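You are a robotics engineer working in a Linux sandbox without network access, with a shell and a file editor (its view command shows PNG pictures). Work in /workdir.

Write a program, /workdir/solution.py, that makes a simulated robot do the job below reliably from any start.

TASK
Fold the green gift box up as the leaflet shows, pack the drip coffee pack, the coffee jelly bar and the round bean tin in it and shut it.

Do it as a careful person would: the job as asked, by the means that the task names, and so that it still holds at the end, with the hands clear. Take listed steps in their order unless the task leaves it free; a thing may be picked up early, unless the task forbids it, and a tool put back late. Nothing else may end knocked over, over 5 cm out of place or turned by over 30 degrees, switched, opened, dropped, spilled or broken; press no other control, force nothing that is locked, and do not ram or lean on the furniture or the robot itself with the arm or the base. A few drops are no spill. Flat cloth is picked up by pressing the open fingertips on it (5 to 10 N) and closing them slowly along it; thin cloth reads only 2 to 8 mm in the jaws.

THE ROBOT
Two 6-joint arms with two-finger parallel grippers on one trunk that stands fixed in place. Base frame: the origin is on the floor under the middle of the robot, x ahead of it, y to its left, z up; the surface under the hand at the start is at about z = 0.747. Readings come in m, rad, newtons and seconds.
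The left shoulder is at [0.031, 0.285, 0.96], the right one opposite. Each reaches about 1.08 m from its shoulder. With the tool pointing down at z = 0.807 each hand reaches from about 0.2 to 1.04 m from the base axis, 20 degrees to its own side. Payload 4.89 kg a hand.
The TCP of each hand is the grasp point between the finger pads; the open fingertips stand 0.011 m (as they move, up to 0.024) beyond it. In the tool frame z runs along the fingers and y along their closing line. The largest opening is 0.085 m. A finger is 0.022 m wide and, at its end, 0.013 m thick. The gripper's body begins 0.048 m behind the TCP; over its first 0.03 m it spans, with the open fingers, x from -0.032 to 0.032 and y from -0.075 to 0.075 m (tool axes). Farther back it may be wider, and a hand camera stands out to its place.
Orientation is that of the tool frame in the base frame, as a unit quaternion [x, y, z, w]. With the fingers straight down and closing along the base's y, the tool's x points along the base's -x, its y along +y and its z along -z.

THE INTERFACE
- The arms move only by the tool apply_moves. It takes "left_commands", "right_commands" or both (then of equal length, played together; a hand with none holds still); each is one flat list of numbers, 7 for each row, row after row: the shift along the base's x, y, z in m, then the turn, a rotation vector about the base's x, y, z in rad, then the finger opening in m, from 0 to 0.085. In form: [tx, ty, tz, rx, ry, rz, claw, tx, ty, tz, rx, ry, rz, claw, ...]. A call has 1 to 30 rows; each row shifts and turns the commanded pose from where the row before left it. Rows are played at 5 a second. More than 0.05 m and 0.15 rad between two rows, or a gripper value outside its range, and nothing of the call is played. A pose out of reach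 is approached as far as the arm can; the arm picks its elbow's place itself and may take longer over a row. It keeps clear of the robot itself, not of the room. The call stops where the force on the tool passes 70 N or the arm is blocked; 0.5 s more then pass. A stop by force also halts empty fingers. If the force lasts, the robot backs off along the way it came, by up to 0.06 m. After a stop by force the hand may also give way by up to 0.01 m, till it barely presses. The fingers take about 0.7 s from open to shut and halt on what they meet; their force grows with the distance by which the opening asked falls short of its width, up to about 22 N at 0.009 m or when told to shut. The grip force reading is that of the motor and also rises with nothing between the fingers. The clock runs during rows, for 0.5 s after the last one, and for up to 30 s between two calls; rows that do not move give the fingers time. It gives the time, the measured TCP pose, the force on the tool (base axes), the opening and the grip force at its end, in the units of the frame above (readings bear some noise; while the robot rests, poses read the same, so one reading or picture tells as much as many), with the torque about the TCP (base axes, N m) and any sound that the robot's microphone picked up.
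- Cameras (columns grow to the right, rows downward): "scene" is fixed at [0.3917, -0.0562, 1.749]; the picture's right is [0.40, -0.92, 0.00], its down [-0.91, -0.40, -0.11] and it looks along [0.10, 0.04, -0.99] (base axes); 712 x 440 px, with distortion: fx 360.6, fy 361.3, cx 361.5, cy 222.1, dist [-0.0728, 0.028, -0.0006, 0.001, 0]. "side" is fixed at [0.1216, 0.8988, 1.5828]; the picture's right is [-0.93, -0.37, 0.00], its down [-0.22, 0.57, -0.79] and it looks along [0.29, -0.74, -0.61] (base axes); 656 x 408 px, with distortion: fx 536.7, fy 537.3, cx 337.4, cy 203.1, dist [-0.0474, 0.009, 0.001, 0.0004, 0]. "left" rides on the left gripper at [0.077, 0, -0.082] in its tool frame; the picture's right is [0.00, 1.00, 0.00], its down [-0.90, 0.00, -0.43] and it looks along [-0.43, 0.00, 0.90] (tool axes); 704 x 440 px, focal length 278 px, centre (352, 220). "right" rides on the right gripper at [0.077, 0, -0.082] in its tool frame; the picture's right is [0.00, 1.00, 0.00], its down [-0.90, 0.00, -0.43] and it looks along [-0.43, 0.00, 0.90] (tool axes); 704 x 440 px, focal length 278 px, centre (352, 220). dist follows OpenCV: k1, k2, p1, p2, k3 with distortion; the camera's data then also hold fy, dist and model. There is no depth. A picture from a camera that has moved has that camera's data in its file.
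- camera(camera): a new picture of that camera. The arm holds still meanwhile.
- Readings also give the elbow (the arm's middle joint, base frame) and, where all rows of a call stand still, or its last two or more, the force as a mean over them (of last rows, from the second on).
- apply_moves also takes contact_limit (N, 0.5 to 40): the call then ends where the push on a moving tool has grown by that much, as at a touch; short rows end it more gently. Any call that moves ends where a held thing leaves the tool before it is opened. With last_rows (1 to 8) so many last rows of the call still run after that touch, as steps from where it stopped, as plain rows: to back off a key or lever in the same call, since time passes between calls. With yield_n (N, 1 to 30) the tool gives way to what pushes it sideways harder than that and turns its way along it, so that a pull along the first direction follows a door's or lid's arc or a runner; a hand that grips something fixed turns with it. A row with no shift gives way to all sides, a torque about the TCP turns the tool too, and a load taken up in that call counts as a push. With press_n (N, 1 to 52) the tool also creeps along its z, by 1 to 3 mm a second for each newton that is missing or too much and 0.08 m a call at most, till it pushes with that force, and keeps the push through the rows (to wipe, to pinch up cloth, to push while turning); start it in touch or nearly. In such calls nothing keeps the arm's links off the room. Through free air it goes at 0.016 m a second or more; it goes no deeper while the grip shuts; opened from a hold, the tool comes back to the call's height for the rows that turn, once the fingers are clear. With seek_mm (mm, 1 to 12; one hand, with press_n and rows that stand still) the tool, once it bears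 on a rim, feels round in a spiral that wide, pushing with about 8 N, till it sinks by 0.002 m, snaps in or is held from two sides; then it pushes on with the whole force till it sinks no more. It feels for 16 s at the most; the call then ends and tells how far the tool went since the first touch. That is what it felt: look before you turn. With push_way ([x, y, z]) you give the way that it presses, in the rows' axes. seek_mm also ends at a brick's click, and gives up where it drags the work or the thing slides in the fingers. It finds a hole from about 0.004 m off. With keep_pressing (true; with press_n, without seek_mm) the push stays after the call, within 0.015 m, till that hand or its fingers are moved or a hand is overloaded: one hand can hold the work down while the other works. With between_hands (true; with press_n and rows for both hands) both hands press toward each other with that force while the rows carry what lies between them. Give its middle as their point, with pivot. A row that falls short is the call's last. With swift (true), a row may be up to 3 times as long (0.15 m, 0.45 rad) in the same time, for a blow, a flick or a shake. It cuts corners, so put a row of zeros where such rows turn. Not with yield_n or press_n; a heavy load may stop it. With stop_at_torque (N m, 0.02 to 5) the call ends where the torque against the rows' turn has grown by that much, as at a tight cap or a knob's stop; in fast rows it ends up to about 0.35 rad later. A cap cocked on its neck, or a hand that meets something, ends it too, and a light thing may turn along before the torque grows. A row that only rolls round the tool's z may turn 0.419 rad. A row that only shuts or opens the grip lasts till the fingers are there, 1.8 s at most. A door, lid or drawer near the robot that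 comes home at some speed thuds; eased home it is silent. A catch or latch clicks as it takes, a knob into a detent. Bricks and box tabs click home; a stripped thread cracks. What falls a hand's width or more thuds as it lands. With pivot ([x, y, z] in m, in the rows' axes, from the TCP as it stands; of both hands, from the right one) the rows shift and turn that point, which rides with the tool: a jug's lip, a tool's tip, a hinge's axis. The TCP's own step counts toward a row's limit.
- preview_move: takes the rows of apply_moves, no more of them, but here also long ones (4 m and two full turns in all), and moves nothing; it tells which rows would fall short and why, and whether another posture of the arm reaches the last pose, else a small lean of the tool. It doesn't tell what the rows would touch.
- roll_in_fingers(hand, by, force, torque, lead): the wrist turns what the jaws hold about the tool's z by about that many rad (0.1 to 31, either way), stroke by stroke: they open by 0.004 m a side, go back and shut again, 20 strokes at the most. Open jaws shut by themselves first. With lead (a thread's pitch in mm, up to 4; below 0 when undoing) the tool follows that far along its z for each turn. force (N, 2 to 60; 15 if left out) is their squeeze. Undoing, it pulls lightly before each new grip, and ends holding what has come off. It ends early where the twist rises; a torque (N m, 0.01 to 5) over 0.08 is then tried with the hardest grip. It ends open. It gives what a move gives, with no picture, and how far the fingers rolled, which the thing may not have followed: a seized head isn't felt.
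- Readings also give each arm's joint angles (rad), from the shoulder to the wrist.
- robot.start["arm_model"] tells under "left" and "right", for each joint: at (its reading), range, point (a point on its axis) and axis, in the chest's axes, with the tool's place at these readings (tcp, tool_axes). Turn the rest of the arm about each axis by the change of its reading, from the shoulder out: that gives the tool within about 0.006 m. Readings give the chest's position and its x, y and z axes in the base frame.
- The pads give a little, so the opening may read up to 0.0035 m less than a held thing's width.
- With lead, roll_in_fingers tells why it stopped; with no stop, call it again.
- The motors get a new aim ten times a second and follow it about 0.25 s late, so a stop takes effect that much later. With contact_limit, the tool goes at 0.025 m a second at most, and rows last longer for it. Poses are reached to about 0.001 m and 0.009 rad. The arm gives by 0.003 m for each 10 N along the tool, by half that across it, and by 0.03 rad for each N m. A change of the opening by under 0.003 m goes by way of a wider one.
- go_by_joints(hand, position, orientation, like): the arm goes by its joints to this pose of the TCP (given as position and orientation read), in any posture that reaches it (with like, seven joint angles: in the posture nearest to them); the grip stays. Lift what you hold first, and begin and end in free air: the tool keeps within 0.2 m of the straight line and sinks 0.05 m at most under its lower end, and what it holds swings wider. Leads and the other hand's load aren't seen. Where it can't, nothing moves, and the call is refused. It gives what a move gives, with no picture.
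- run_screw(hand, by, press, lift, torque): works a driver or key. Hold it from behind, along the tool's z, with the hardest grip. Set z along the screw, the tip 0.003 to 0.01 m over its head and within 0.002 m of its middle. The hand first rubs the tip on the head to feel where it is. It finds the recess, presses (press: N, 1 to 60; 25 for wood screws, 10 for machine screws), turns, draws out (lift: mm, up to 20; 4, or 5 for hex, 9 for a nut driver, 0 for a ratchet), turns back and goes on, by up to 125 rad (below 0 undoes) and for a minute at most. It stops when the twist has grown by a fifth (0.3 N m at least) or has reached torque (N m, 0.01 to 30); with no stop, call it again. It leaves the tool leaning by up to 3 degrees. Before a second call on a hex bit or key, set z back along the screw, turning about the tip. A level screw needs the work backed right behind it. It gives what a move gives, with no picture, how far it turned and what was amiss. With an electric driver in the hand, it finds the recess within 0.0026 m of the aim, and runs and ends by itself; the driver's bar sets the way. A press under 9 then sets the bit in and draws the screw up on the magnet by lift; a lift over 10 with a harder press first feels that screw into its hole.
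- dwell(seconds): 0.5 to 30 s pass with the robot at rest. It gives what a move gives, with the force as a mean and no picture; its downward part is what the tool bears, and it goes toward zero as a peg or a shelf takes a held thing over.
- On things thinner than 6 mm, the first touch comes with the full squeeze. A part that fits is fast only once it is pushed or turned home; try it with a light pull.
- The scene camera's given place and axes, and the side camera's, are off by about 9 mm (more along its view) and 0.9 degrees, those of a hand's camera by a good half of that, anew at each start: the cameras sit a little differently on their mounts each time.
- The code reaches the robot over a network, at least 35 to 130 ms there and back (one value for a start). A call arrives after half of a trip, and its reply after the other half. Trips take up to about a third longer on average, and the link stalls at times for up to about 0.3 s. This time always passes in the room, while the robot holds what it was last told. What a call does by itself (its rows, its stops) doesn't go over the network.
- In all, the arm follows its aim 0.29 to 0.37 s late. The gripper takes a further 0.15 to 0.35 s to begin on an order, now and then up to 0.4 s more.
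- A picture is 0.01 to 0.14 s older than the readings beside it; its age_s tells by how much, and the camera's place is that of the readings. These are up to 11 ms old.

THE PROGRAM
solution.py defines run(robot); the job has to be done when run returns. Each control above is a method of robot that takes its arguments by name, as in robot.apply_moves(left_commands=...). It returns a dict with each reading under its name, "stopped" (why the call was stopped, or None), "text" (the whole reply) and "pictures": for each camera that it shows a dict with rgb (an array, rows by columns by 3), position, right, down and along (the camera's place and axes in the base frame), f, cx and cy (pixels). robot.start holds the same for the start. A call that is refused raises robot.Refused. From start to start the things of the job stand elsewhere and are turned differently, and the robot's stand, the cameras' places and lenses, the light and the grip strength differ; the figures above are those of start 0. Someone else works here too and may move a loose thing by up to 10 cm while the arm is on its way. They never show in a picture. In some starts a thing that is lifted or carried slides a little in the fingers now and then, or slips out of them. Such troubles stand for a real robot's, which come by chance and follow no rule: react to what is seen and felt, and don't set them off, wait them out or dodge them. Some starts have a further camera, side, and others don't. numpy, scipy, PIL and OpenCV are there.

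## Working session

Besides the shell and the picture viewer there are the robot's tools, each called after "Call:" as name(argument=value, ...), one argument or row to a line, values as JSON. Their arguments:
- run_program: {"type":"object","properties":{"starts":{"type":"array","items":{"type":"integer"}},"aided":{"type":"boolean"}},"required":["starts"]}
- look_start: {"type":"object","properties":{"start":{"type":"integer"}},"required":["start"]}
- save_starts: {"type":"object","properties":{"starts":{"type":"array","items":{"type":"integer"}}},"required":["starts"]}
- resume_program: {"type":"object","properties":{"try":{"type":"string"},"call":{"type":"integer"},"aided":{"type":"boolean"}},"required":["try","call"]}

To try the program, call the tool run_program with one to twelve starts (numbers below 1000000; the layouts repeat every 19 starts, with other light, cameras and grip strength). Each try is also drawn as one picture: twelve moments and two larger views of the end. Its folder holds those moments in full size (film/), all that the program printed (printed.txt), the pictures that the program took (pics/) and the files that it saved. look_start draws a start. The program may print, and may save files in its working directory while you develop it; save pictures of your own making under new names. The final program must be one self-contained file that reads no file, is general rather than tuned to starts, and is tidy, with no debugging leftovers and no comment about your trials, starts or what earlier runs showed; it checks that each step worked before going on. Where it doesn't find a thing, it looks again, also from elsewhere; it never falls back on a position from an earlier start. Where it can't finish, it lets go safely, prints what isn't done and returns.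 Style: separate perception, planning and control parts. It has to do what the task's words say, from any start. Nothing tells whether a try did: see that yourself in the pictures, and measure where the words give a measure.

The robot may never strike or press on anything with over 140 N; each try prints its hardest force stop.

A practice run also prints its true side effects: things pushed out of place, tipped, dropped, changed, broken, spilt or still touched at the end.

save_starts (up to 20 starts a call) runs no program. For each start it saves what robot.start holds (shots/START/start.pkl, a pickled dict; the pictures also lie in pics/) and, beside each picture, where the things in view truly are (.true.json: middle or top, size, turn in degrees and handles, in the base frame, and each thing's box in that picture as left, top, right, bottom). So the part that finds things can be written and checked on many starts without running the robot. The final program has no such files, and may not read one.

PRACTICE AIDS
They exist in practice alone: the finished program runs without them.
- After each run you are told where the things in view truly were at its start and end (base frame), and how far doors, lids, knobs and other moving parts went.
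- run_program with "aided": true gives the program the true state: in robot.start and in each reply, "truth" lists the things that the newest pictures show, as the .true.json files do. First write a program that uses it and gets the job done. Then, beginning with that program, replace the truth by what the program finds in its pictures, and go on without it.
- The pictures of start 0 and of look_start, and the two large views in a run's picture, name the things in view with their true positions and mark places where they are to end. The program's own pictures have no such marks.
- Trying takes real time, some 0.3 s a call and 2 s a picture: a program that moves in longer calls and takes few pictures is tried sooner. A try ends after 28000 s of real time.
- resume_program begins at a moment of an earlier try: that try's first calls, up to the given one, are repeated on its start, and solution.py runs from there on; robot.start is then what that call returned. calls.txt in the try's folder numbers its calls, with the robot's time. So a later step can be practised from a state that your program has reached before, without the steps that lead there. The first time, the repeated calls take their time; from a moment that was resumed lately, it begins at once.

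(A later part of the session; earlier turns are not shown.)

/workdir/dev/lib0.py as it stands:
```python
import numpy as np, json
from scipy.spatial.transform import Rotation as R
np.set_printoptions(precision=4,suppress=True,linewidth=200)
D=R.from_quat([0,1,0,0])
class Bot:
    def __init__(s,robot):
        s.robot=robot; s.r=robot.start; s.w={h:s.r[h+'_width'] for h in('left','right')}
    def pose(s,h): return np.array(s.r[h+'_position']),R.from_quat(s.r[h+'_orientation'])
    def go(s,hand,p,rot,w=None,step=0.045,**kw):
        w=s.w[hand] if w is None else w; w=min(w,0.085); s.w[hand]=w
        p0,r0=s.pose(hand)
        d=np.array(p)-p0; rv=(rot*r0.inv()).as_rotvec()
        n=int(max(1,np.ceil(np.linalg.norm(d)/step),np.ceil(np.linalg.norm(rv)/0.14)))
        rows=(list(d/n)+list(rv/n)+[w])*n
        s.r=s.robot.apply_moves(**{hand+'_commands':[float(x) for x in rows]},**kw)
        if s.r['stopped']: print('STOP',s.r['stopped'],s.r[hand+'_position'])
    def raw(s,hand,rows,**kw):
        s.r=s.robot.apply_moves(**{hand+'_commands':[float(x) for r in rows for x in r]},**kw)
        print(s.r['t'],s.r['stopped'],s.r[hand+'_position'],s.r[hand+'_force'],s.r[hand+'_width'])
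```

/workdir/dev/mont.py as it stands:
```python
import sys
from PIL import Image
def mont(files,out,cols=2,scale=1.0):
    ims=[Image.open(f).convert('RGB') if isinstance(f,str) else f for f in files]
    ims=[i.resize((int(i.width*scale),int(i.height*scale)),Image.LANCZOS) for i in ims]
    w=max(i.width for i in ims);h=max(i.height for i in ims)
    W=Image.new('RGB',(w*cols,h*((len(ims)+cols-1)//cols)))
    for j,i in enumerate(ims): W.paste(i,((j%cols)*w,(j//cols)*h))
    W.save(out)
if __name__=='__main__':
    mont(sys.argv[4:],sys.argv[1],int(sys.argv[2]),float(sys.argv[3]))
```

Call:
run_program(
  starts=[0],
  aided=true,
)

```text
start 0: the program ran to its end; ended at 50 s after 32 calls; force stops 0; side effects: none; picture: runs/004_start0/film.png
truly, at the start (base frame, m): green gift box middle [0.391, -0.059, 0.748], turned -87.0 degrees; drip coffee pack middle [0.584, 0.166, 0.758], turned -165.0 degrees; green gift box inside top [0.395, -0.058, 0.749], turned -87.0 degrees; coffee jelly bar middle [0.552, 0.256, 0.757], turned 16.0 degrees; round bean tin middle [0.524, -0.28, 0.758], turned -25.0 degrees; green gift box right lid wing middle [0.573, -0.155, 0.748], turned to 0.0 degrees (shut 90.0, open 0.0); green gift box right back ear middle [0.484, -0.167, 0.748], turned to 0.0 degrees (shut 90.0, open 0.0); green gift box lid middle [0.566, -0.049, 0.748], turned to -0.0 degrees (shut 90.0, open 0.0); green gift box tuck flap middle [0.649, -0.044, 0.748], turned to -0.0 degrees (shut 90.0, open 0.0); green gift box right wall top middle [0.4, -0.216, 0.748], turned to 0.0 degrees (shut 90.0, open 0.0); green gift box right inner wall middle [0.402, -0.249, 0.748], turned to 0.0 degrees (shut 90.0, open 0.0); green gift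 box right outer wall middle [0.398, -0.181, 0.748], turned to -0.0 degrees (shut 90.0, open 0.0); green gift box back wall middle [0.479, -0.054, 0.748], turned to -0.0 degrees (shut 90.0, open 0.0); leaflet middle [0.759, -0.46, 0.88], turned -90.0 degrees; green gift box left lid wing middle [0.561, 0.058, 0.748], turned to 0.0 degrees (shut 90.0, open 0.0); green gift box left back ear middle [0.471, 0.059, 0.748], turned to 0.0 degrees (shut 90.0, open 0.0)
truly, at the end (base frame, m): green gift box middle [0.391, -0.059, 0.748], turned -87.0 degrees; drip coffee pack middle [0.584, 0.166, 0.758], turned -165.0 degrees; green gift box inside top [0.395, -0.058, 0.749], turned -87.0 degrees; coffee jelly bar middle [0.552, 0.256, 0.757], turned 16.0 degrees; round bean tin middle [0.527, -0.272, 0.758], turned -28.0 degrees; green gift box right inner wall middle [0.402, -0.249, 0.748], turned to 0.0 degrees (shut 90.0, open 0.0); green gift box right wall top middle [0.4, -0.216, 0.748], turned to 0.0 degrees (shut 90.0, open 0.0); green gift box right back ear middle [0.484, -0.167, 0.748], turned to 0.0 degrees (shut 90.0, open 0.0); green gift box right outer wall middle [0.398, -0.181, 0.748], turned to -0.0 degrees (shut 90.0, open 0.0); green gift box right lid wing middle [0.573, -0.155, 0.748], turned to 0.0 degrees (shut 90.0, open 0.0); green gift box right front ear middle [0.312, -0.177, 0.748], turned to -0.0 degrees (shut 90.0, open 0.0); leaflet middle [0.759, -0.46, 0.88], turned -90.0 degrees; green gift box back wall middle [0.479, -0.054, 0.748], turned to -0.0 degrees (shut 90.0, open 0.0); green gift box lid middle [0.566, -0.049, 0.748], turned to -0.0 degrees (shut 90.0, open 0.0); green gift box tuck flap middle [0.649, -0.044, 0.748],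 turned to -0.0 degrees (shut 90.0, open 0.0); green gift box front wall middle [0.304, -0.064, 0.748], turned to -0.0 degrees (shut 90.0, open 0.0)
truly, parts that move: green gift box right lid wing turns from 90 (shut) to 0 (open) degrees: 0 at the start, 0 to 0 on the way, 0 at the end; green gift box right back ear turns from 90 (shut) to 0 (open) degrees: 0 at the start, 0 to 0 on the way, 0 at the end; green gift box lid turns from 90 (shut) to 0 (open) degrees: -0 at the start, -0 to -0 on the way, -0 at the end; green gift box tuck flap turns from 90 (shut) to 0 (open) degrees: -0 at the start, -0 to -0 on the way, -0 at the end; green gift box right wall top turns from 90 (shut) to 0 (open) degrees: 0 at the start, 0 to 0 on the way, 0 at the end; green gift box right inner wall turns from 90 (shut) to 0 (open) degrees: 0 at the start, 0 to 0 on the way, 0 at the end; green gift box right outer wall turns from 90 (shut) to 0 (open) degrees: -0 at the start, -0 to -0 on the way, -0 at the end; green gift box back wall turns from 90 (shut) to 0 (open) degrees: -0 at the start, -0 to -0 on the way, -0 at the end
[[-0.      1.     -0.    ]
 [-0.4305 -0.     -0.9026]
 [-0.9026 -0.      0.4305]]
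[ 0.5013 -0.0319  1.1138]
11.9 None [0.4991, -0.2001, 0.9988] [-0.4, -0.5, -0.2] 0.0852
14.1 None [0.4991, -0.2001, 0.9988] [-0.6, 0.1, 0.1] 0.0396
16.2 None [0.4991, -0.2001, 0.9988] [-0.3, -0.3, 0.2] 0.0001
22.9 None [0.4972, -0.3508, 0.7998] [0.2, 0.2, 0.0] 0.0001
25.2 stopped in row 2 (right hand): the force on the tool changed by as much as was asked; the commanded pose now lies on the row's line, as far along as the tool got [0.498, -0.3506, 0.7709] [-0.5, -0.5, 0.3] 0.0001
26.4 None [0.498, -0.3506, 0.7709] [0.0, -0.2, 0.6] 0.0001
27.4 None [0.4979, -0.3506, 0.7709] [-1.2, -0.6, 4.5] 0.0001
28.7 None [0.4979, -0.3506, 0.7709] [-1.9, -0.6, 5.1] 0.0001
29.9 None [0.4979, -0.3506, 0.7709] [-0.8, -0.5, 5.0] 0.0001
30.9 None [0.498, -0.3505, 0.7708] [-5.3, -1.5, 10.6] 0.0001
32.2 None [0.498, -0.3505, 0.7708] [-5.5, -0.8, 11.8] 0.0001
33.2 None [0.4985, -0.3504, 0.7709] [-1.7, -0.1, 4.2] 0.0001
34.2 None [0.4995, -0.3499, 0.7709] [0.4, -0.1, 0.3] 0.0001
35.2 None [0.4995, -0.3498, 0.7724] [-1.3, 0.0, 0.1] 0.0001
37.3 None [0.4989, -0.349, 0.7821] [-0.2, -0.2, 0.7] 0.0199
38.8 stopped in row 3 (right hand): the force on the tool changed by as much as was asked; the commanded pose now lies on the row's line, as far along as the tool got [0.4994, -0.3498, 0.771] [-0.2, 0.5, 0.3] 0.0199
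40.9 None [0.4992, -0.3498, 0.7809] [-0.6, 1.4, 0.0] 0.0397
42.4 stopped in row 3 (right hand): the force on the tool changed by as much as was asked; the commanded pose now lies on the row's line, as far along as the tool got [0.4998, -0.3504, 0.7695] [0.4, -0.6, 0.9] 0.0397
44.7 None [0.4992, -0.3493, 0.7799] [0.1, -0.3, 0.9] 0.06
46.3 stopped in row 3 (right hand): the force on the tool changed by as much as was asked; the commanded pose now lies on the row's line, as far along as the tool got [0.4991, -0.3492, 0.766] [0.9, -0.4, 1.1] 0.06
48.4 None [0.4999, -0.3488, 0.7759] [-0.6, 0.0, 0.1] 0.0849
50.2 stopped in row 3 (right hand): the force on the tool changed by as much as was asked; the commanded pose now lies on the row's line, as far along as the tool got [0.5003, -0.3496, 0.7579] [0.1, 0.4, 0.6] 0.0853
```

```bash
cd /workdir; python3 -c "
import sys,glob; sys.path.insert(0,'dev')
from mont import *
f=sorted(glob.glob('runs/004_start0/pics/*_left.png'))[1:]
mont([Image.open(k).rotate(180) for k in f],'dev/m.png',2,1)"
```

```text
(no output)
```

View /workdir/dev/m.png

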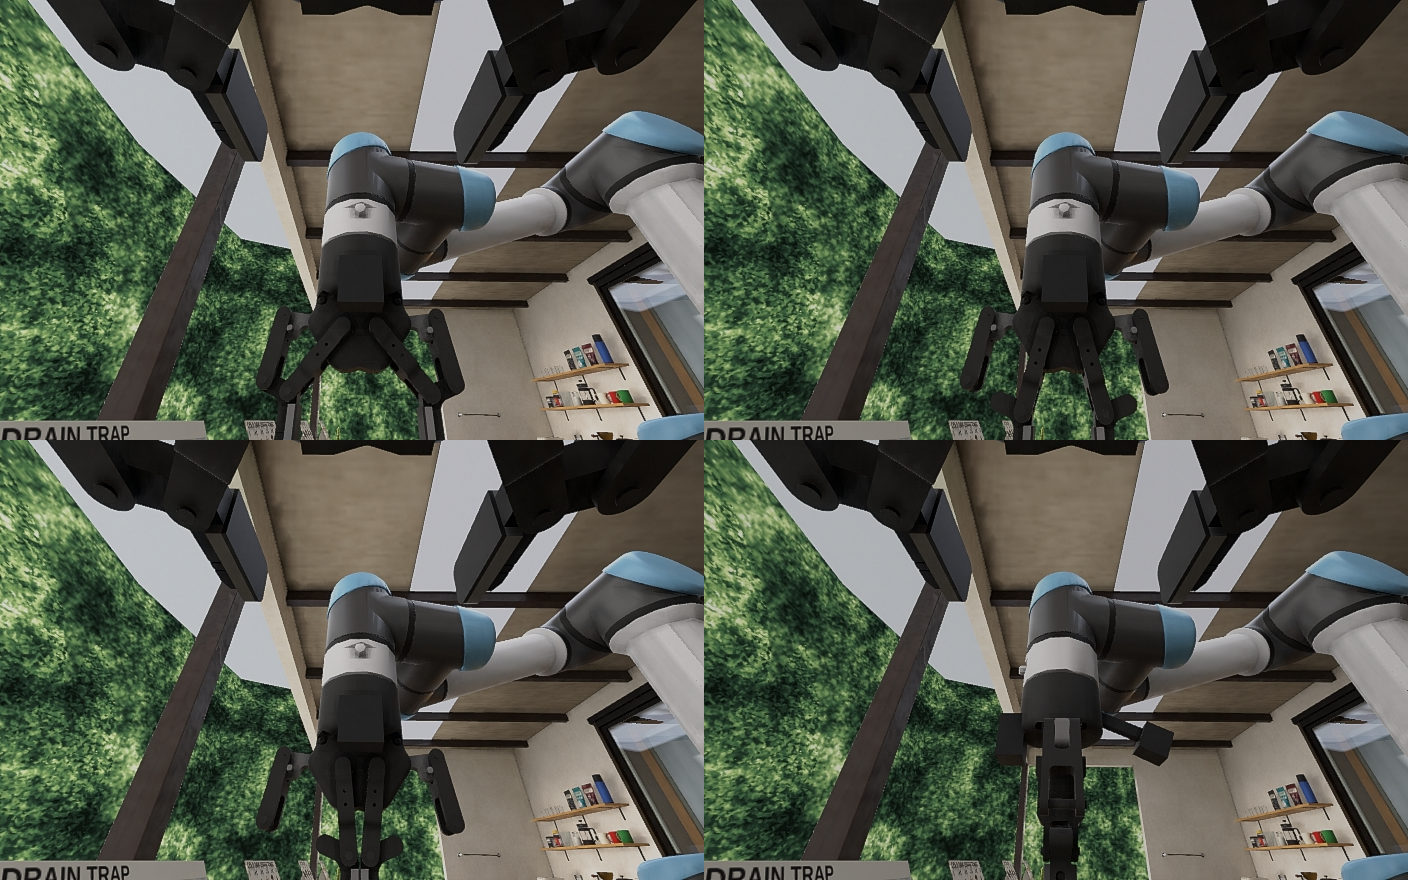

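```bash
cd /workdir
cat > solution.py <<'E'
exec(open('/workdir/dev/lib0.py').read())
def run(robot):
    b=Bot(robot)
    b.go('right',[0.5,-0.2,1.05],R.from_rotvec([0,0,np.pi/2])*D)
    L=R.from_rotvec([-np.pi/2+0.445,0,0])*R.from_rotvec([0,0,-np.pi/2])*D
    b.go('left',[0.5,0.1,1.15],R.from_rotvec([0,0,-np.pi/2])*D)
    b.go('left',[0.5,-0.11,1.11],L)
    for w in (0.085,0.03,0.0):
        b.raw('right',[[0,0,0,0,0,0,w]]*3)
        r=robot.camera(camera='left')
    b.w['right']=0
    b.go('left',[0.5,-0.06,1.11],L)
    b.go('right',[0.5,-0.2,1.05],R.from_rotvec([0,0,np.pi/2])*D)
    b.go('right',[0.5,-0.2,1.05],D)
    r=robot.camera(camera='left')
    print(b.pose('right')[0])
E
```

```text
(no output)
```

Call:
run_program(
  starts=[1],
  aided=true,
)

```text
start 1: the program ran to its end; ended at 20 s after 13 calls; force stops 0; side effects: none; picture: runs/005_start1/film.png
truly, at the start (base frame, m): green gift box middle [0.687, -0.023, 0.748], turned -108.0 degrees; drip coffee pack middle [0.653, 0.31, 0.758], turned 94.0 degrees; green gift box inside top [0.691, -0.024, 0.749], turned -108.0 degrees; coffee jelly bar middle [0.779, 0.296, 0.757], turned -14.0 degrees; round bean tin middle [0.582, -0.368, 0.758], turned -103.0 degrees; green gift box right inner wall middle [0.628, -0.205, 0.748], turned to 0.0 degrees (shut 90.0, open 0.0); green gift box right wall top middle [0.639, -0.173, 0.748], turned to 0.0 degrees (shut 90.0, open 0.0); green gift box right front ear middle [0.57, -0.104, 0.748], turned to -0.0 degrees (shut 90.0, open 0.0); green gift box right outer wall middle [0.649, -0.14, 0.748], turned to -0.0 degrees (shut 90.0, open 0.0); green gift box left front ear middle [0.64, 0.111, 0.748], turned to -0.0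 degrees (shut 90.0, open 0.0); green gift box right back ear middle [0.735, -0.158, 0.748], turned to 0.0 degrees (shut 90.0, open 0.0); green gift box left inner wall middle [0.746, 0.159, 0.748], turned to 0.0 degrees (shut 90.0, open 0.0); green gift box left wall top middle [0.736, 0.126, 0.748], turned to 0.0 degrees (shut 90.0, open 0.0); green gift box left outer wall middle [0.725, 0.094, 0.748], turned to -0.0 degrees (shut 90.0, open 0.0); green gift box front wall middle [0.604, 0.004, 0.748], turned to 0.0 degrees (shut 90.0, open 0.0); green gift box right lid wing middle [0.822, -0.179, 0.748], turned to 0.0 degrees (shut 90.0, open 0.0)
truly, at the end (base frame, m): green gift box middle [0.687, -0.023, 0.748], turned -108.0 degrees; drip coffee pack middle [0.653, 0.31, 0.758], turned 94.0 degrees; green gift box inside top [0.691, -0.024, 0.749], turned -108.0 degrees; coffee jelly bar middle [0.779, 0.296, 0.757], turned -14.0 degrees; round bean tin middle [0.582, -0.368, 0.758], turned -103.0 degrees; green gift box right front ear middle [0.57, -0.104, 0.748], turned to -0.0 degrees (shut 90.0, open 0.0); green gift box right inner wall middle [0.628, -0.205, 0.748], turned to 0.0 degrees (shut 90.0, open 0.0); green gift box right wall top middle [0.639, -0.173, 0.748], turned to 0.0 degrees (shut 90.0, open 0.0); green gift box right outer wall middle [0.649, -0.14, 0.748], turned to -0.0 degrees (shut 90.0, open 0.0); green gift box front wall middle [0.604, 0.004, 0.748], turned to 0.0 degrees (shut 90.0, open 0.0); green gift box right back ear middle [0.735, -0.158, 0.748], turned to 0.0 degrees (shut 90.0, open 0.0); green gift box left front ear middle [0.64, 0.111, 0.748], turned to -0.0 degrees (shut 90.0, open 0.0); green gift box back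 wall middle [0.771, -0.05, 0.748], turned to -0.0 degrees (shut 90.0, open 0.0); green gift box right lid wing middle [0.822, -0.179, 0.748], turned to 0.0 degrees (shut 90.0, open 0.0)
truly, parts that move: green gift box right inner wall turns from 90 (shut) to 0 (open) degrees: 0 at the start, 0 to 0 on the way, 0 at the end; green gift box right wall top turns from 90 (shut) to 0 (open) degrees: 0 at the start, 0 to 0 on the way, 0 at the end; green gift box right front ear turns from 90 (shut) to 0 (open) degrees: -0 at the start, -0 to -0 on the way, -0 at the end; green gift box right outer wall turns from 90 (shut) to 0 (open) degrees: -0 at the start, -0 to -0 on the way, -0 at the end; green gift box left front ear turns from 90 (shut) to 0 (open) degrees: -0 at the start, -0 to -0 on the way, -0 at the end; green gift box right back ear turns from 90 (shut) to 0 (open) degrees: 0 at the start, 0 to 0 on the way, 0 at the end; green gift box left inner wall turns from 90 (shut) to 0 (open) degrees: 0 at the start, 0 to 0 on the way, 0 at the end; green gift box left wall top turns from 90 (shut) to 0 (open) degrees: 0 at the start, 0 to 0 on the way, 0 at the end
10.4 None [0.4998, -0.1995, 1.0501] [-0.3, 0.5, -0.8] 0.0853
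12.6 None [0.4998, -0.1995, 1.0501] [1.5, -0.4, -0.6] 0.0304
14.7 None [0.4998, -0.1995, 1.0501] [0.3, 0.0, -1.4] 0.0
[ 0.5011 -0.1999  1.0489]
```

```bash
cd /workdir; python3 -c "
import sys,glob; sys.path.insert(0,'dev')
from mont import *
f=sorted(glob.glob('runs/005_start1/pics/*_left.png'))[1:]
mont([Image.open(k).rotate(180).crop((200,0,504,320)) for k in f],'dev/m.png',4,1.5)"
```

```text
(no output)
```

View /workdir/dev/m.png

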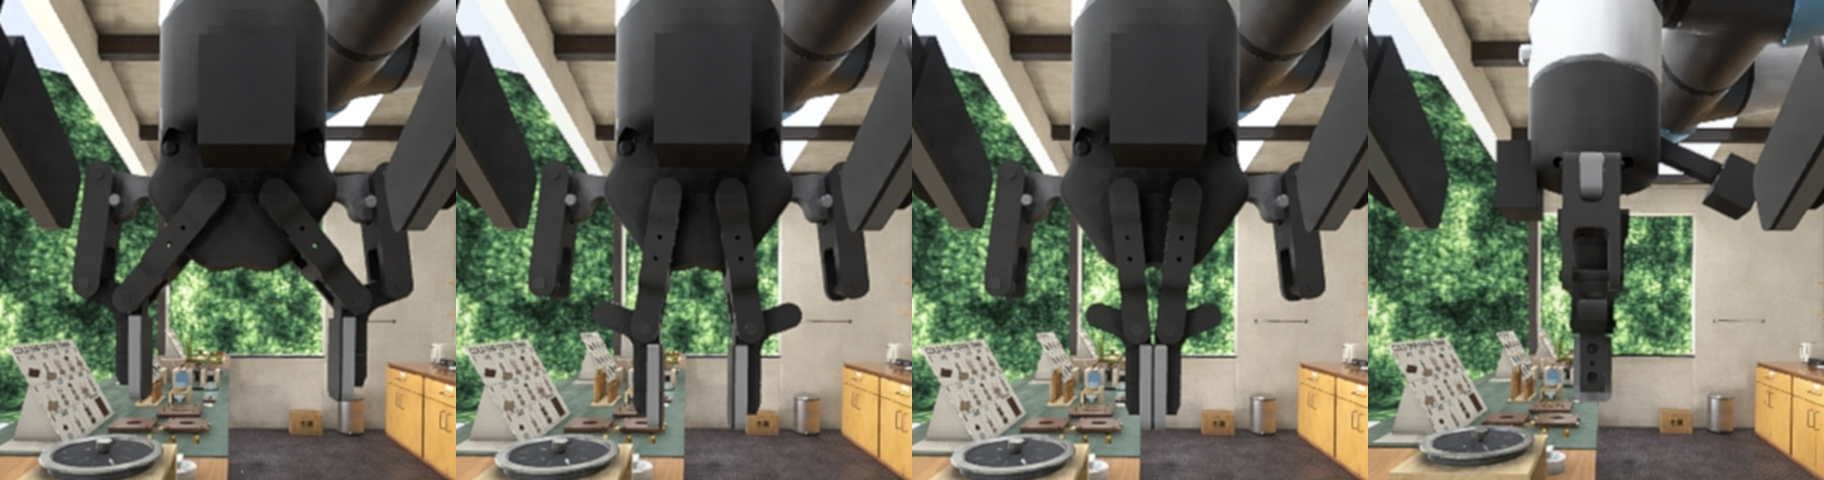

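```bash
cd /workdir
cat > dev/lib1.py <<'E'
import numpy as np, json
from scipy.spatial.transform import Rotation as R
np.set_printoptions(precision=4,suppress=True,linewidth=200)
A=lambda *a: np.array(a,float)
rad=np.radians
HANDS=('left','right')
TIP=0.024
def unit(v): v=np.array(v,float); return v/np.linalg.norm(v)
def frame(z,x):
    z=unit(z); x=np.array(x,float); x=unit(x-z*(x@z)); return R.from_matrix(np.c_[x,np.cross(z,x),z])
class P:
    def __init__(s,tip,rot,w=0.0): s.tip=np.array(tip,float); s.rot=rot; s.w=w
    @property
    def tcp(s): return s.tip-s.rot.apply([0,0,TIP])
    def sh(s,d,w=None): return P(s.tip+np.array(d),s.rot,s.w if w is None else w)
    def turn(s,rv,about=None):
        r=R.from_rotvec(rv); c=s.tip if about is None else np.array(about)
        return P(c+r.apply(s.tip-c),r*s.rot,s.w)
def mix(a,b,t):
    return P(a.tip+(b.tip-a.tip)*t,R.from_rotvec((b.rot*a.rot.inv()).as_rotvec()*t)*a.rot,b.w)
class Bot:
    def __init__(s,robot):
        s.robot=robot; s.r=robot.start; s.cmd={h:s.meas(h) for h in HANDS}; s.verbose=False
        for h in HANDS: s.cmd[h].w=0.0 if s.cmd[h].w<0.004 else min(0.085,s.cmd[h].w)
        s.truth={}; s.note(s.r)
    def note(s,r):
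        for t in r.get('truth',[]) or []: s.truth[t['name'].replace('green gift box ','').replace('green gift box','floor')]=t
    def meas(s,h):
        rot=R.from_quat(s.r[h+'_orientation']); return P(np.array(s.r[h+'_position'])+rot.apply([0,0,TIP]),rot,s.r[h+'_width'])
    def force(s,h): return np.array(s.r[h+'_force'])
    def move(s,left=None,right=None,v=0.22,om=0.7,hold=0,**kw):
        paths={h:(p if isinstance(p,list) else [p]) for h,p in zip(HANDS,(left,right)) if p is not None}
        m=max(len(p) for p in paths.values()); seq={h:[s.cmd[h]] for h in paths}
        for i in range(m):
            n=1
            for h,p in paths.items():
                a=seq[h][-1]; b=p[min(i,len(p)-1)]; ang=(b.rot*a.rot.inv()).magnitude()
                n=max(n,int(np.ceil(max((np.linalg.norm(b.tip-a.tip)+ang*TIP*(v>0.15))/(v*0.2),ang/(om*0.2))-1e-6)))
            for h,p in paths.items():
                a=seq[h][-1]; b=p[min(i,len(p)-1)]
                seq[h]+= [mix(a,b,(k+1)/n) for k in range(n)]
        for h in seq: seq[h]+=[seq[h][-1]]*hold
        N=len(next(iter(seq.values())))-1
        for k in range(0,N,30):
            args={}
            for h,q in seq.items():
                q=q[k:k+31]
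                args[h+'_commands']=[float(x) for a,b in zip(q,q[1:]) for x in [*(b.tcp-a.tcp),*(b.rot*a.rot.inv()).as_rotvec(),b.w]]
            s.r=s.robot.apply_moves(**args,**kw); s.note(s.r)
            for h,q in seq.items(): s.cmd[h]=q[min(k+30,N)]
            if s.r['stopped'] or 'press_n' in kw:
                for h in seq:
                    w=s.cmd[h].w; s.cmd[h]=s.meas(h); s.cmd[h].w=w
            if s.r['stopped']:
                if 'as much as was asked' not in s.r['stopped']: print('STOP',s.r['stopped'])
                break
        for l in s.r['text'].split('\n'):
            if l.split(':')[0].split('_')[0] not in('t','left','right','chest position','chest axes') and 'joints allow' not in l and 'as much as was asked' not in l: print('   >>',l[:300])
        return s.r['stopped']
    def cam(s,c):
        r=s.robot.camera(camera=c); s.note(r); return r['pictures'][c]
    def show(s,tag,names=(),hands=HANDS):
        f=s.truth.get('floor',{})
        print(f"{tag} t={s.r['t']}",' '.join(f"{h[0].upper()} e={((s.meas(h).tip-s.cmd[h].tip)*1000).round(1)} F={s.force(h)}" for h in hands),'box',f.get('centre'),f.get('yaw'),f.get('tilt'),' '.join(f"{n}={s.truth[n]['now']}" for n in names if n in s.truth))
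class Box:
    def __init__(s,c,ang): s.c=A(c[0],c[1],0.747); s.R=R.from_rotvec([0,0,ang]); s.ang=ang
    def p(s,u,v,z): return s.c+s.R.apply([u,v,z])
    def d(s,u,v,z): return s.R.apply([u,v,z])
    def P(s,tip,z=(0,0,-1),x=(-1,0,0),w=0.0): return P(s.p(*tip),s.R*frame(z,x),w)
def truebox(b):
    f=b.truth['floor']; ang=rad(f['yaw']+90)
    for n in('tuck flap','lid'):
        if n in b.truth and abs(b.truth[n]['now'])<1 and abs(b.truth.get('back wall',{'now':0})['now'])<1:
            d=np.array(b.truth[n]['centre'])-f['centre']; ang=np.arctan2(d[1],d[0]); break
    return Box(f['centre'],ang)
E
cat > solution.py <<'E'
exec(open('/workdir/dev/lib1.py').read())
def run(robot):
    b=Bot(robot); B=truebox(b); print(B.c,np.degrees(B.ang))
    t=rad(30)
    H=B.P((0.035,0.06,0.03),z=(0,-np.sin(t),-np.cos(t)),x=(0,1,0))
    F=B.P((-0.118-0.011-0.006,-0.05,0.03))
    b.move(H.sh([0,0,0.1]),F.sh([0,0,0.1])); b.move(H,F); b.show('over')
    b.move(left=H.sh([0,0,-0.03]),contact_limit=3); b.move(left=b.cmd['left'].sh([0,0,-0.003])); b.show('hold')
    b.move(right=F.sh([0,0,-0.035]),contact_limit=2); b.show('table'); print(b.meas('right').tip)
    b.move(right=b.cmd['right'].sh([0,0,-0.0005])); 
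    b.move(right=b.cmd['right'].sh(B.d(0.008,0,0)),v=0.02); b.cam('scene'); N=['front wall']; b.show('edge',N)
    L=0.062
    F0=b.cmd['right']
    for a0,a1 in((0,10),(10,25),(25,50)):
        b.move(right=[F0.sh(B.d(L*(1-np.cos(a)),0,L*np.sin(a))) for a in rad(np.linspace(a0,a1,5)[1:])],v=0.05); b.show('arc',N); b.cam('scene'); b.show('arc',N)
    F1=b.cmd['right']
    for a in (70,90,110,130):
        h=0.045*np.sin(rad(a)) if a>90 else 0.047
        u=-0.056-0.011-0.001-(L*np.cos(rad(a)) if a<90 else h/np.tan(rad(a)))
        b.move(right=B.P((u,-0.05,h)),v=0.08); b.cam('scene'); b.show(f'push {a}',N)
        b.move(right=[B.P((u-0.02,-0.05,0.047)),B.P((-0.135,-0.05,0.047))],v=0.1);b.cam('scene'); b.show(f'  rel {a}',N)
    robot.dwell(seconds=20); b.cam('scene'); b.show('later',N); b.cam('right'); b.show('later',N)
E
```

```text
(no output)
```

Call:
run_program(
  starts=[9],
  aided=true,
)

```text
start 9: the program ran to its end; ended at 52 s after 33 calls; force stops 0; side effects: gift is still touched; picture: runs/006_start9/film.png
truly, at the start (base frame, m): green gift box middle [0.751, -0.028, 0.748], turned -83.0 degrees; drip coffee pack middle [0.823, 0.254, 0.758], turned -75.0 degrees; green gift box inside top [0.755, -0.027, 0.749], turned -83.0 degrees; coffee jelly bar middle [0.685, 0.322, 0.757], turned 58.0 degrees; round bean tin middle [0.788, -0.318, 0.758], turned 115.0 degrees; green gift box right front ear middle [0.679, -0.151, 0.748], turned to -0.0 degrees (shut 90.0, open 0.0); green gift box front wall middle [0.664, -0.039, 0.748], turned to 0.0 degrees (shut 90.0, open 0.0); green gift box left front ear middle [0.651, 0.074, 0.748], turned to -0.0 degrees (shut 90.0, open 0.0); green gift box left inner wall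 middle [0.727, 0.162, 0.748], turned to 0.0 degrees (shut 90.0, open 0.0); green gift box right wall top middle [0.771, -0.184, 0.748], turned to 0.0 degrees (shut 90.0, open 0.0); green gift box right outer wall middle [0.766, -0.15, 0.748], turned to -0.0 degrees (shut 90.0, open 0.0); green gift box right inner wall middle [0.775, -0.217, 0.748], turned to 0.0 degrees (shut 90.0, open 0.0); green gift box left wall top middle [0.731, 0.128, 0.748], turned to 0.0 degrees (shut 90.0, open 0.0); green gift box left outer wall middle [0.736, 0.094, 0.748], turned to -0.0 degrees (shut 90.0, open 0.0); green gift box right back ear middle [0.851, -0.129, 0.748], turned to 0.0 degrees (shut 90.0, open 0.0); green gift box left back ear middle [0.823, 0.095, 0.748], turned to 0.0 degrees (shut 90.0, open 0.0)
truly, at the end (base frame, m): green gift box middle [0.756, -0.027, 0.748], turned -82.0 degrees; drip coffee pack middle [0.823, 0.254, 0.758], turned -75.0 degrees; green gift box inside top [0.76, -0.027, 0.749], turned -82.0 degrees; coffee jelly bar middle [0.685, 0.322, 0.757], turned 58.0 degrees; round bean tin middle [0.788, -0.318, 0.758], turned 115.0 degrees; green gift box left outer wall middle [0.739, 0.095, 0.748], turned to 0.0 degrees (shut 90.0, open 0.0); green gift box left back ear middle [0.826, 0.097, 0.748], turned to 0.0 degrees (shut 90.0, open 0.0); green gift box left wall top middle [0.734, 0.129, 0.748], turned to -0.0 degrees (shut 90.0, open 0.0); green gift box back wall middle [0.843, -0.015, 0.748], turned to 0.0 degrees (shut 90.0, open 0.0); green gift box front wall middle [0.669, -0.039, 0.748], turned to 0.1 degrees (shut 90.0, open 0.0); green gift box right front ear middle [0.686, -0.151, 0.748], turned to -0.0 degrees (shut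 90.0, open 0.0); green gift box left inner wall middle [0.73, 0.162, 0.748], turned to -0.0 degrees (shut 90.0, open 0.0); green gift box left front ear middle [0.655, 0.073, 0.748], turned to 0.0 degrees (shut 90.0, open 0.0); green gift box left lid wing middle [0.915, 0.102, 0.748], turned to 0.0 degrees (shut 90.0, open 0.0); green gift box lid middle [0.929, -0.003, 0.748], turned to -0.0 degrees (shut 90.0, open 0.0); green gift box right outer wall middle [0.772, -0.149, 0.748], turned to -0.0 degrees (shut 90.0, open 0.0)
truly, parts that move: green gift box right front ear turns from 90 (shut) to 0 (open) degrees: -0 at the start, -0 to -0 on the way, -0 at the end; green gift box front wall turns from 90 (shut) to 0 (open) degrees: 0 at the start, 0 to 0.1 on the way, 0.1 at the end; green gift box left front ear turns from 90 (shut) to 0 (open) degrees: -0 at the start, -0 to -0 on the way, 0 at the end; green gift box left inner wall turns from 90 (shut) to 0 (open) degrees: 0 at the start, 0 to 0 on the way, -0 at the end; green gift box right wall top turns from 90 (shut) to 0 (open) degrees: 0 at the start, 0 to 0 on the way, -0 at the end; green gift box right outer wall turns from 90 (shut) to 0 (open) degrees: -0 at the start, -0 to -0 on the way, -0 at the end; green gift box right inner wall turns from 90 (shut) to 0 (open) degrees: 0 at the start, 0 to 0 on the way, 0 at the end; green gift box left wall top turns from 90 (shut) to 0 (open) degrees: 0 at the start, 0 to 0 on the way, -0 at the end
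 0.4  0.7] box [0.751, -0.028, 0.748] -83.0 0 
[ 0.6253 -0.0991  0.7476]
edge t=11.6 L e=[-0.   0.1  3. ] F=[0.  0.6 1. ] R e=[-1.6  1.8 -0.1] F=[-0.8 -0.7 -0.7] box [0.755, -0.027, 0.748] -82.0 0 front wall=0.0
arc t=13.2 L e=[-0.1  0.1  3. ] F=[-1.2  0.6  1.5] R e=[-1.2  2.8  0.7] F=[-0.5  0.3 -1. ] box [0.755, -0.027, 0.748] -82.0 0 front wall=0.1
arc t=13.2 L e=[-0.1  0.1  3. ] F=[-1.2  0.6  1.5] R e=[-1.2  2.8  0.7] F=[-0.5  0.3 -1. ] box [0.755, -0.027, 0.748] -82.0 0 front wall=0.1
arc t=14.8 L e=[-0.1  0.1  3. ] F=[0.3 0.1 0.5] R e=[-1.8  2.4 -1. ] F=[ 0.  -0.1  0.8] box [0.755, -0.027, 0.748] -82.0 0 front wall=0.1
arc t=14.8 L e=[-0.1  0.1  3. ] F=[0.3 0.1 0.5] R e=[-1.8  2.4 -1. ] F=[ 0.  -0.1  0.8] box [0.755, -0.027, 0.748] -82.0 0 front wall=0.1
arc t=16.4 L e=[-0.1  0.1  3. ] F=[-0.4  0.6  0.3] R e=[-1.2  1.1 -0.3] F=[ 0.4 -0.4 -1. ] box [0.755, -0.027, 0.748] -82.0 0 front wall=0.1
arc t=16.4 L e=[-0.1  0.1  3. ] F=[-0.4  0.6  0.3] R e=[-1.2  1.1 -0.3] F=[ 0.4 -0.4 -1. ] box [0.755, -0.027, 0.748] -82.0 0 front wall=0.1
push 70 t=17.5 L e=[-0.1  0.   3. ] F=[-0.7  0.5  0. ] R e=[-0.2  1.3 -0.6] F=[ 0.1  0.6 -0.5] box [0.755, -0.027, 0.748] -82.0 0 front wall=0.1
  rel 70 t=18.9 L e=[-0.1  0.1  3. ] F=[ 0.5 -0.1  0.1] R e=[-1.6  1.6  1.2] F=[-0.2 -0.1 -0.8] box [0.755, -0.027, 0.748] -82.0 0 front wall=0.1
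push 90 t=20.7 L e=[-0.  0.  3.] F=[-0.1  0.5  2.1] R e=[-2.2  2.1 -0.9] F=[-0.2 -0.6  0.5] box [0.755, -0.027, 0.748] -82.0 0 front wall=0.1
  rel 90 t=22.3 L e=[-0.1  0.1  3. ] F=[ 0.7  0.4 -0.3] R e=[-2.3  2.8 -0.9] F=[-0.2  1.1 -0.2] box [0.755, -0.027, 0.748] -82.0 0 front wall=0.1
push 110 t=24.4 L e=[-0.1  0.   3. ] F=[-1.3 -0.2  0.4] R e=[-1.6  4.6 -1.8] F=[ 0.3  0.3 -0.3] box [0.755, -0.027, 0.748] -82.0 0 front wall=0.1
  rel 110 t=26.4 L e=[-0.1  0.1  3. ] F=[ 0.   1.  -0.2] R e=[-1.4  1.6 -1.8] F=[0.8 0.1 0.2] box [0.755, -0.027, 0.748] -82.0 0 front wall=0.1
push 130 t=28.6 L e=[-0.1  0.   3. ] F=[ 0.4 -0.6  1.6] R e=[-0.1  2.9 -2. ] F=[-0.6  1.   0. ] box [0.756, -0.027, 0.748] -82.0 0 front wall=0.1
  rel 130 t=30.6 L e=[-0.1  0.1  3. ] F=[-0.3  0.1  0.9] R e=[ 0.5  3.4 -1.6] F=[ 0.  -0.5 -0.5] box [0.756, -0.027, 0.748] -82.0 0 front wall=0.1
later t=30.6 L e=[-0.1  0.1  3. ] F=[-0.3  0.1  0.9] R e=[ 0.5  3.4 -1.6] F=[ 0.  -0.5 -0.5] box [0.756, -0.027, 0.748] -82.0 0 front wall=0.1
later t=30.6 L e=[-0.1  0.1  3. ] F=[-0.3  0.1  0.9] R e=[ 0.5  3.4 -1.6] F=[ 0.  -0.5 -0.5] box [0.756, -0.027, 0.748] -82.0 0 front wall=0.1
```

```bash
cd /workdir; cat > solution.py <<'E'
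exec(open('/workdir/dev/lib1.py').read())
def run(robot):
    b=Bot(robot); B=truebox(b)
    t=rad(30)
    H=B.P((0.035,0.06,0.012),z=(0,-np.sin(t),-np.cos(t)),x=(0,1,0))
    F=B.P((-0.118-0.011-0.008,-0.05,0.01))
    b.move(H.sh([0,0,0.1]),F.sh([0,0,0.1])); b.move(H,F); b.show('over')
    def e(tag):
        m=b.meas('right'); print(tag,((m.tip-b.cmd['right'].tip)*1000).round(1),((m.tcp-b.cmd['right'].tcp)*1000).round(1),(m.rot*b.cmd['right'].rot.inv()).as_rotvec().round(3))
    e('0'); b.move(right=F,hold=4); e('hold')
    for d in ([1,0,0],[2,0,0],[4,0,0],[3,0,0],[0,0,0],[0,1,0],[0,2,0],[0,4,0],[0,0,0],[0,0,1],[0,0,2],[0,0,4],[0,0,0]):
        b.move(right=F.sh(A(*d)/1000)); e(d)
    b.move(left=H,hold=8,press_n=12,keep_pressing=True,push_way=[0,0,-1]); b.show('hold'); print(b.meas('left').tip)
    b.move(right=F,hold=8,press_n=2); b.show('table'); print(b.meas('right').tip)
    N=['front wall']
    b.move(right=b.cmd['right'].sh(B.d(0.012,0,0)),v=0.02,contact_limit=5); b.show('edge',N); print(b.meas('right').tip)
    L=0.062
    F0=b.cmd['right'].sh(B.d(0.001,0,0))
    for a0,a1 in((0,10),(10,25),(25,50)):
        b.move(right=[F0.sh(B.d(L*(1-np.cos(a)),0,L*np.sin(a))) for a in rad(np.linspace(a0,a1,5)[1:])],v=0.05); b.show('arc',N)
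    b.cam('scene'); b.cam('side')
    for a in (70,90,110,130):
        h=0.045*np.sin(rad(a)) if a>90 else 0.047
        u=-0.056-0.011-0.001-(L*np.cos(rad(a)) if a<90 else h/np.tan(rad(a)))
        b.move(right=B.P((u,-0.05,h)),v=0.08); b.show(f'push {a}',N,['right'])
        b.move(right=[B.P((u-0.02,-0.05,0.047)),B.P((-0.135,-0.05,0.047))],v=0.1); b.show(f'  rel {a}',N,[])
    b.r=robot.dwell(seconds=20); b.note(b.r); b.show('later',N)
E
```

```text
(no output)
```

Call:
run_program(
  starts=[9],
  aided=true,
)

```text
start 9: the program ran to its end; ended at 63 s after 33 calls; force stops 0; side effects: gift is still touched; picture: runs/007_start9/film.png
truly, at the start (base frame, m): green gift box middle [0.751, -0.028, 0.748], turned -83.0 degrees; drip coffee pack middle [0.823, 0.254, 0.758], turned -75.0 degrees; green gift box inside top [0.755, -0.027, 0.749], turned -83.0 degrees; coffee jelly bar middle [0.685, 0.322, 0.757], turned 58.0 degrees; round bean tin middle [0.788, -0.318, 0.758], turned 115.0 degrees; green gift box right front ear middle [0.679, -0.151, 0.748], turned to -0.0 degrees (shut 90.0, open 0.0); green gift box front wall middle [0.664, -0.039, 0.748], turned to 0.0 degrees (shut 90.0, open 0.0); green gift box left front ear middle [0.651, 0.074, 0.748], turned to -0.0 degrees (shut 90.0, open 0.0); green gift box left inner wall middle [0.727, 0.162, 0.748], turned to 0.0 degrees (shut 90.0, open 0.0); green gift box right wall top middle [0.771, -0.184, 0.748], turned to 0.0 degrees (shut 90.0, open 0.0); green gift box right outer wall middle [0.766, -0.15, 0.748], turned to -0.0 degrees (shut 90.0, open 0.0); green gift box right inner wall middle [0.775, -0.217, 0.748], turned to 0.0 degrees (shut 90.0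, open 0.0); green gift box left wall top middle [0.731, 0.128, 0.748], turned to 0.0 degrees (shut 90.0, open 0.0); green gift box left outer wall middle [0.736, 0.094, 0.748], turned to -0.0 degrees (shut 90.0, open 0.0); green gift box right back ear middle [0.851, -0.129, 0.748], turned to 0.0 degrees (shut 90.0, open 0.0); green gift box left back ear middle [0.823, 0.095, 0.748], turned to 0.0 degrees (shut 90.0, open 0.0)
truly, at the end (base frame, m): green gift box middle [0.752, -0.028, 0.748], turned -83.0 degrees; drip coffee pack middle [0.823, 0.254, 0.758], turned -75.0 degrees; green gift box inside top [0.756, -0.027, 0.749], turned -83.0 degrees; coffee jelly bar middle [0.685, 0.322, 0.757], turned 58.0 degrees; round bean tin middle [0.788, -0.318, 0.758], turned 115.0 degrees; green gift box left outer wall middle [0.736, 0.094, 0.748], turned to 0.0 degrees (shut 90.0, open 0.0); green gift box left back ear middle [0.823, 0.095, 0.748], turned to 0.0 degrees (shut 90.0, open 0.0); green gift box back wall middle [0.839, -0.017, 0.748], turned to 0.0 degrees (shut 90.0, open 0.0); green gift box left wall top middle [0.732, 0.128, 0.748], turned to -0.0 degrees (shut 90.0, open 0.0); green gift box front wall middle [0.665, -0.038, 0.748], turned to 0.0 degrees (shut 90.0, open 0.0); green gift box right front ear middle [0.68, -0.151, 0.748], turned to -0.0 degrees (shut 90.0, open 0.0); green gift box left inner wall middle [0.728, 0.162, 0.748], turned to -0.0 degrees (shut 90.0, open 0.0); green gift box left front ear middle [0.652, 0.074, 0.748], turned to 0.0 degrees (shut 90.0, open 0.0); green gift box left lid wing middle [0.913, 0.1, 0.748], turned to 0.0 degrees (shut 90.0, open 0.0); green gift box lid middle [0.925, -0.006, 0.748],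 turned to -0.0 degrees (shut 90.0, open 0.0); green gift box right outer wall middle [0.767, -0.15, 0.748], turned to 0.0 degrees (shut 90.0, open 0.0)
truly, parts that move: green gift box right front ear turns from 90 (shut) to 0 (open) degrees: -0 at the start, -0 to -0 on the way, -0 at the end; green gift box front wall turns from 90 (shut) to 0 (open) degrees: 0 at the start, 0 to 0 on the way, 0 at the end; green gift box left front ear turns from 90 (shut) to 0 (open) degrees: -0 at the start, -0 to -0 on the way, 0 at the end; green gift box left inner wall turns from 90 (shut) to 0 (open) degrees: 0 at the start, 0 to 0 on the way, -0 at the end; green gift box right wall top turns from 90 (shut) to 0 (open) degrees: 0 at the start, 0 to 0 on the way, -0 at the end; green gift box right outer wall turns from 90 (shut) to 0 (open) degrees: -0 at the start, -0 to -0 on the way, 0 at the end; green gift box right inner wall turns from 90 (shut) to 0 (open) degrees: 0 at the start, 0 to 0 on the way, 0 at the end; green gift box left wall top turns from 90 (shut) to 0 (open) degrees: 0 at the start, 0 to 0 on the way, -0 at the end
.9] [0.    0.    0.004]
[2, 0, 0] [ 0.7 -1.   2.3] [ 0.7 -1.   2.3] [ 0.    -0.002  0.004]
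[4, 0, 0] [ 0.4 -1.1  1.2] [ 0.4 -1.1  1.2] [0.    0.    0.004]
[3, 0, 0] [-0.4 -0.1  1.2] [-0.4 -0.1  1.2] [ 0.    -0.002  0.004]
[0, 0, 0] [0.4 0.  1.3] [0.4 0.  1.3] [ 0.    -0.002  0.004]
[0, 1, 0] [-0.3  0.1  1. ] [-0.3  0.1  1. ] [ 0.    -0.002  0.004]
[0, 2, 0] [-0.2 -0.1  0.9] [-0.2 -0.1  0.9] [0.    0.    0.004]
[0, 4, 0] [-0.3 -0.9  1.1] [-0.3 -0.9  1.1] [0.    0.    0.004]
[0, 0, 0] [-0.5 -0.3  1.2] [-0.5 -0.3  1.2] [0.    0.    0.004]
[0, 0, 1] [-0.4 -1.3  0.1] [-0.4 -1.3  0.1] [0.    0.    0.004]
[0, 0, 2] [-0.5 -1.2  0.4] [-0.5 -1.2  0.4] [ 0.    -0.002  0.004]
[0, 0, 4] [-0.4 -1.3  0.2] [-0.4 -1.3  0.2] [ 0.    -0.002  0.004]
[0, 0, 0] [-0.3 -1.3  1.2] [-0.3 -1.3  1.2] [0.    0.    0.004]
hold t=20.2 L e=[0. 0. 0.] F=[-2.5 -0.2 12.9] R e=[-0.5 -1.3  1.5] F=[-0.3  0.6 -0.7] box [0.751, -0.028, 0.748] -83.0 0 
[0.7783 0.0354 0.754 ]
table t=22.7 L e=[0.1 0.  0. ] F=[-3.8  0.6 12.1] R e=[0. 0. 0.] F=[-0.5 -0.2 -0.4] box [0.751, -0.028, 0.748] -83.0 0 
[ 0.6198 -0.0954  0.7512]
edge t=24.0 L e=[0.1 0.  0. ] F=[-2.9  0.  12.6] R e=[ 0.7  1.2 -0.8] F=[-0.9  0.4 -0.5] box [0.751, -0.028, 0.748] -83.0 0 front wall=0.0
[ 0.6325 -0.0927  0.7504]
arc t=25.5 L e=[0.3 0.  0. ] F=[-2.7  0.3 12.4] R e=[ 1.7  0.8 -0.6] F=[-0.6  0.1 -0.1] box [0.751, -0.028, 0.748] -83.0 0 front wall=0.0
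arc t=27.0 L e=[0.3 0.  0. ] F=[-2.5  0.5 12.2] R e=[-0.8  0.4  0.5] F=[0.  0.4 1. ] box [0.751, -0.028, 0.748] -83.0 0 front wall=0.0
arc t=28.6 L e=[0.3 0.  0. ] F=[-3.6  1.3 12. ] R e=[0.5 0.6 0.8] F=[ 0.3 -0.8  0.2] box [0.751, -0.028, 0.748] -83.0 0 front wall=0.0
push 70 t=29.8 R e=[ 0.7  1.1 -0.5] F=[ 0.2  0.4 -0.3] box [0.751, -0.028, 0.748] -83.0 0 front wall=0.0
  rel 70 t=31.1  box [0.751, -0.028, 0.748] -83.0 0 front wall=0.0
push 90 t=32.8 R e=[-1.1  1.5  0.5] F=[ 0.4  0.1 -0.5] box [0.751, -0.028, 0.748] -83.0 0 front wall=0.0
  rel 90 t=34.3  box [0.751, -0.028, 0.748] -83.0 0 front wall=0.0
push 110 t=36.2 R e=[-0.9  1.3 -1.5] F=[ 0.2 -0.4  0.9] box [0.751, -0.028, 0.748] -83.0 0 front wall=0.0
  rel 110 t=38.1  box [0.751, -0.028, 0.748] -83.0 0 front wall=0.0
push 130 t=40.2 R e=[-0.5  1.7 -0.9] F=[-0.3 -0.2  0.6] box [0.751, -0.028, 0.748] -83.0 0 front wall=0.0
  rel 130 t=42.3  box [0.751, -0.028, 0.748] -83.0 0 front wall=0.0
later t=62.9 L e=[0.8 0.1 0.1] F=[-0.9  0.6 12.4] R e=[-0.6  1.1 -0.5] F=[ 0.1  0.1 -0.1] box [0.752, -0.028, 0.748] -83.0 0 front wall=0.0
```

```bash
cd /workdir
cat >> dev/lib1.py <<'E'
import builtins
_log=open('log.txt','a')
def print(*a): builtins.print(*a,file=_log,flush=True)
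E
cat > dev/last.sh <<'E'
#!/bin/bash
d=$(ls -d /workdir/runs/*/ | sort | tail -${1:-1} | head -1); echo $d; cat $d/log.txt; cat $d/printed.txt | tail -15
E
chmod +x dev/last.sh
cat > solution.py <<'E'
exec(open('/workdir/dev/lib1.py').read())
def run(robot):
    b=Bot(robot); B=truebox(b)
    t=rad(30)
    H=B.P((0.035,0.06,0.012),z=(0,-np.sin(t),-np.cos(t)),x=(0,1,0))
    F=B.P((-0.118-0.011-0.008,-0.05,0.004))
    b.move(H.sh([0,0,0.1]),F.sh([0,0,0.1])); b.move(H,F)
    b.move(left=H,hold=8,press_n=12,keep_pressing=True,push_way=[0,0,-1])
    b.move(right=F,hold=10,press_n=4); b.show('table'); print(b.meas('right').tip)
    N=['front wall']
    for k in range(3):
        b.move(right=b.cmd['right'].sh(B.d(0.004 if k else 0.005,0,0)),v=0.01,press_n=3); b.show('edge',N); print(b.meas('right').tip)
        if b.force('right')@B.d(1,0,0)<-5: break
    L=0.062
    F0=b.cmd['right'].sh(B.d(0.001,0,0))
    for a0,a1 in((0,10),(10,25),(25,50)):
        b.move(right=[F0.sh(B.d(L*(1-np.cos(a)),0,L*np.sin(a))) for a in rad(np.linspace(a0,a1,5)[1:])],v=0.05); b.show('arc',N)
    b.cam('scene'); b.cam('side')
    for a in (70,90,110,130):
        h=0.045*np.sin(rad(a)) if a>90 else 0.047
        u=-0.056-0.011-0.001-(L*np.cos(rad(a)) if a<90 else h/np.tan(rad(a)))
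        b.move(right=B.P((u,-0.05,h)),v=0.08); b.show(f'push {a}',N,['right'])
        b.move(right=[B.P((u-0.02,-0.05,0.047)),B.P((-0.135,-0.05,0.047))],v=0.1); b.show(f'  rel {a}',N,[])
    b.r=robot.dwell(seconds=20); b.note(b.r); b.show('later',N)
E
```

```text
(no output)
```

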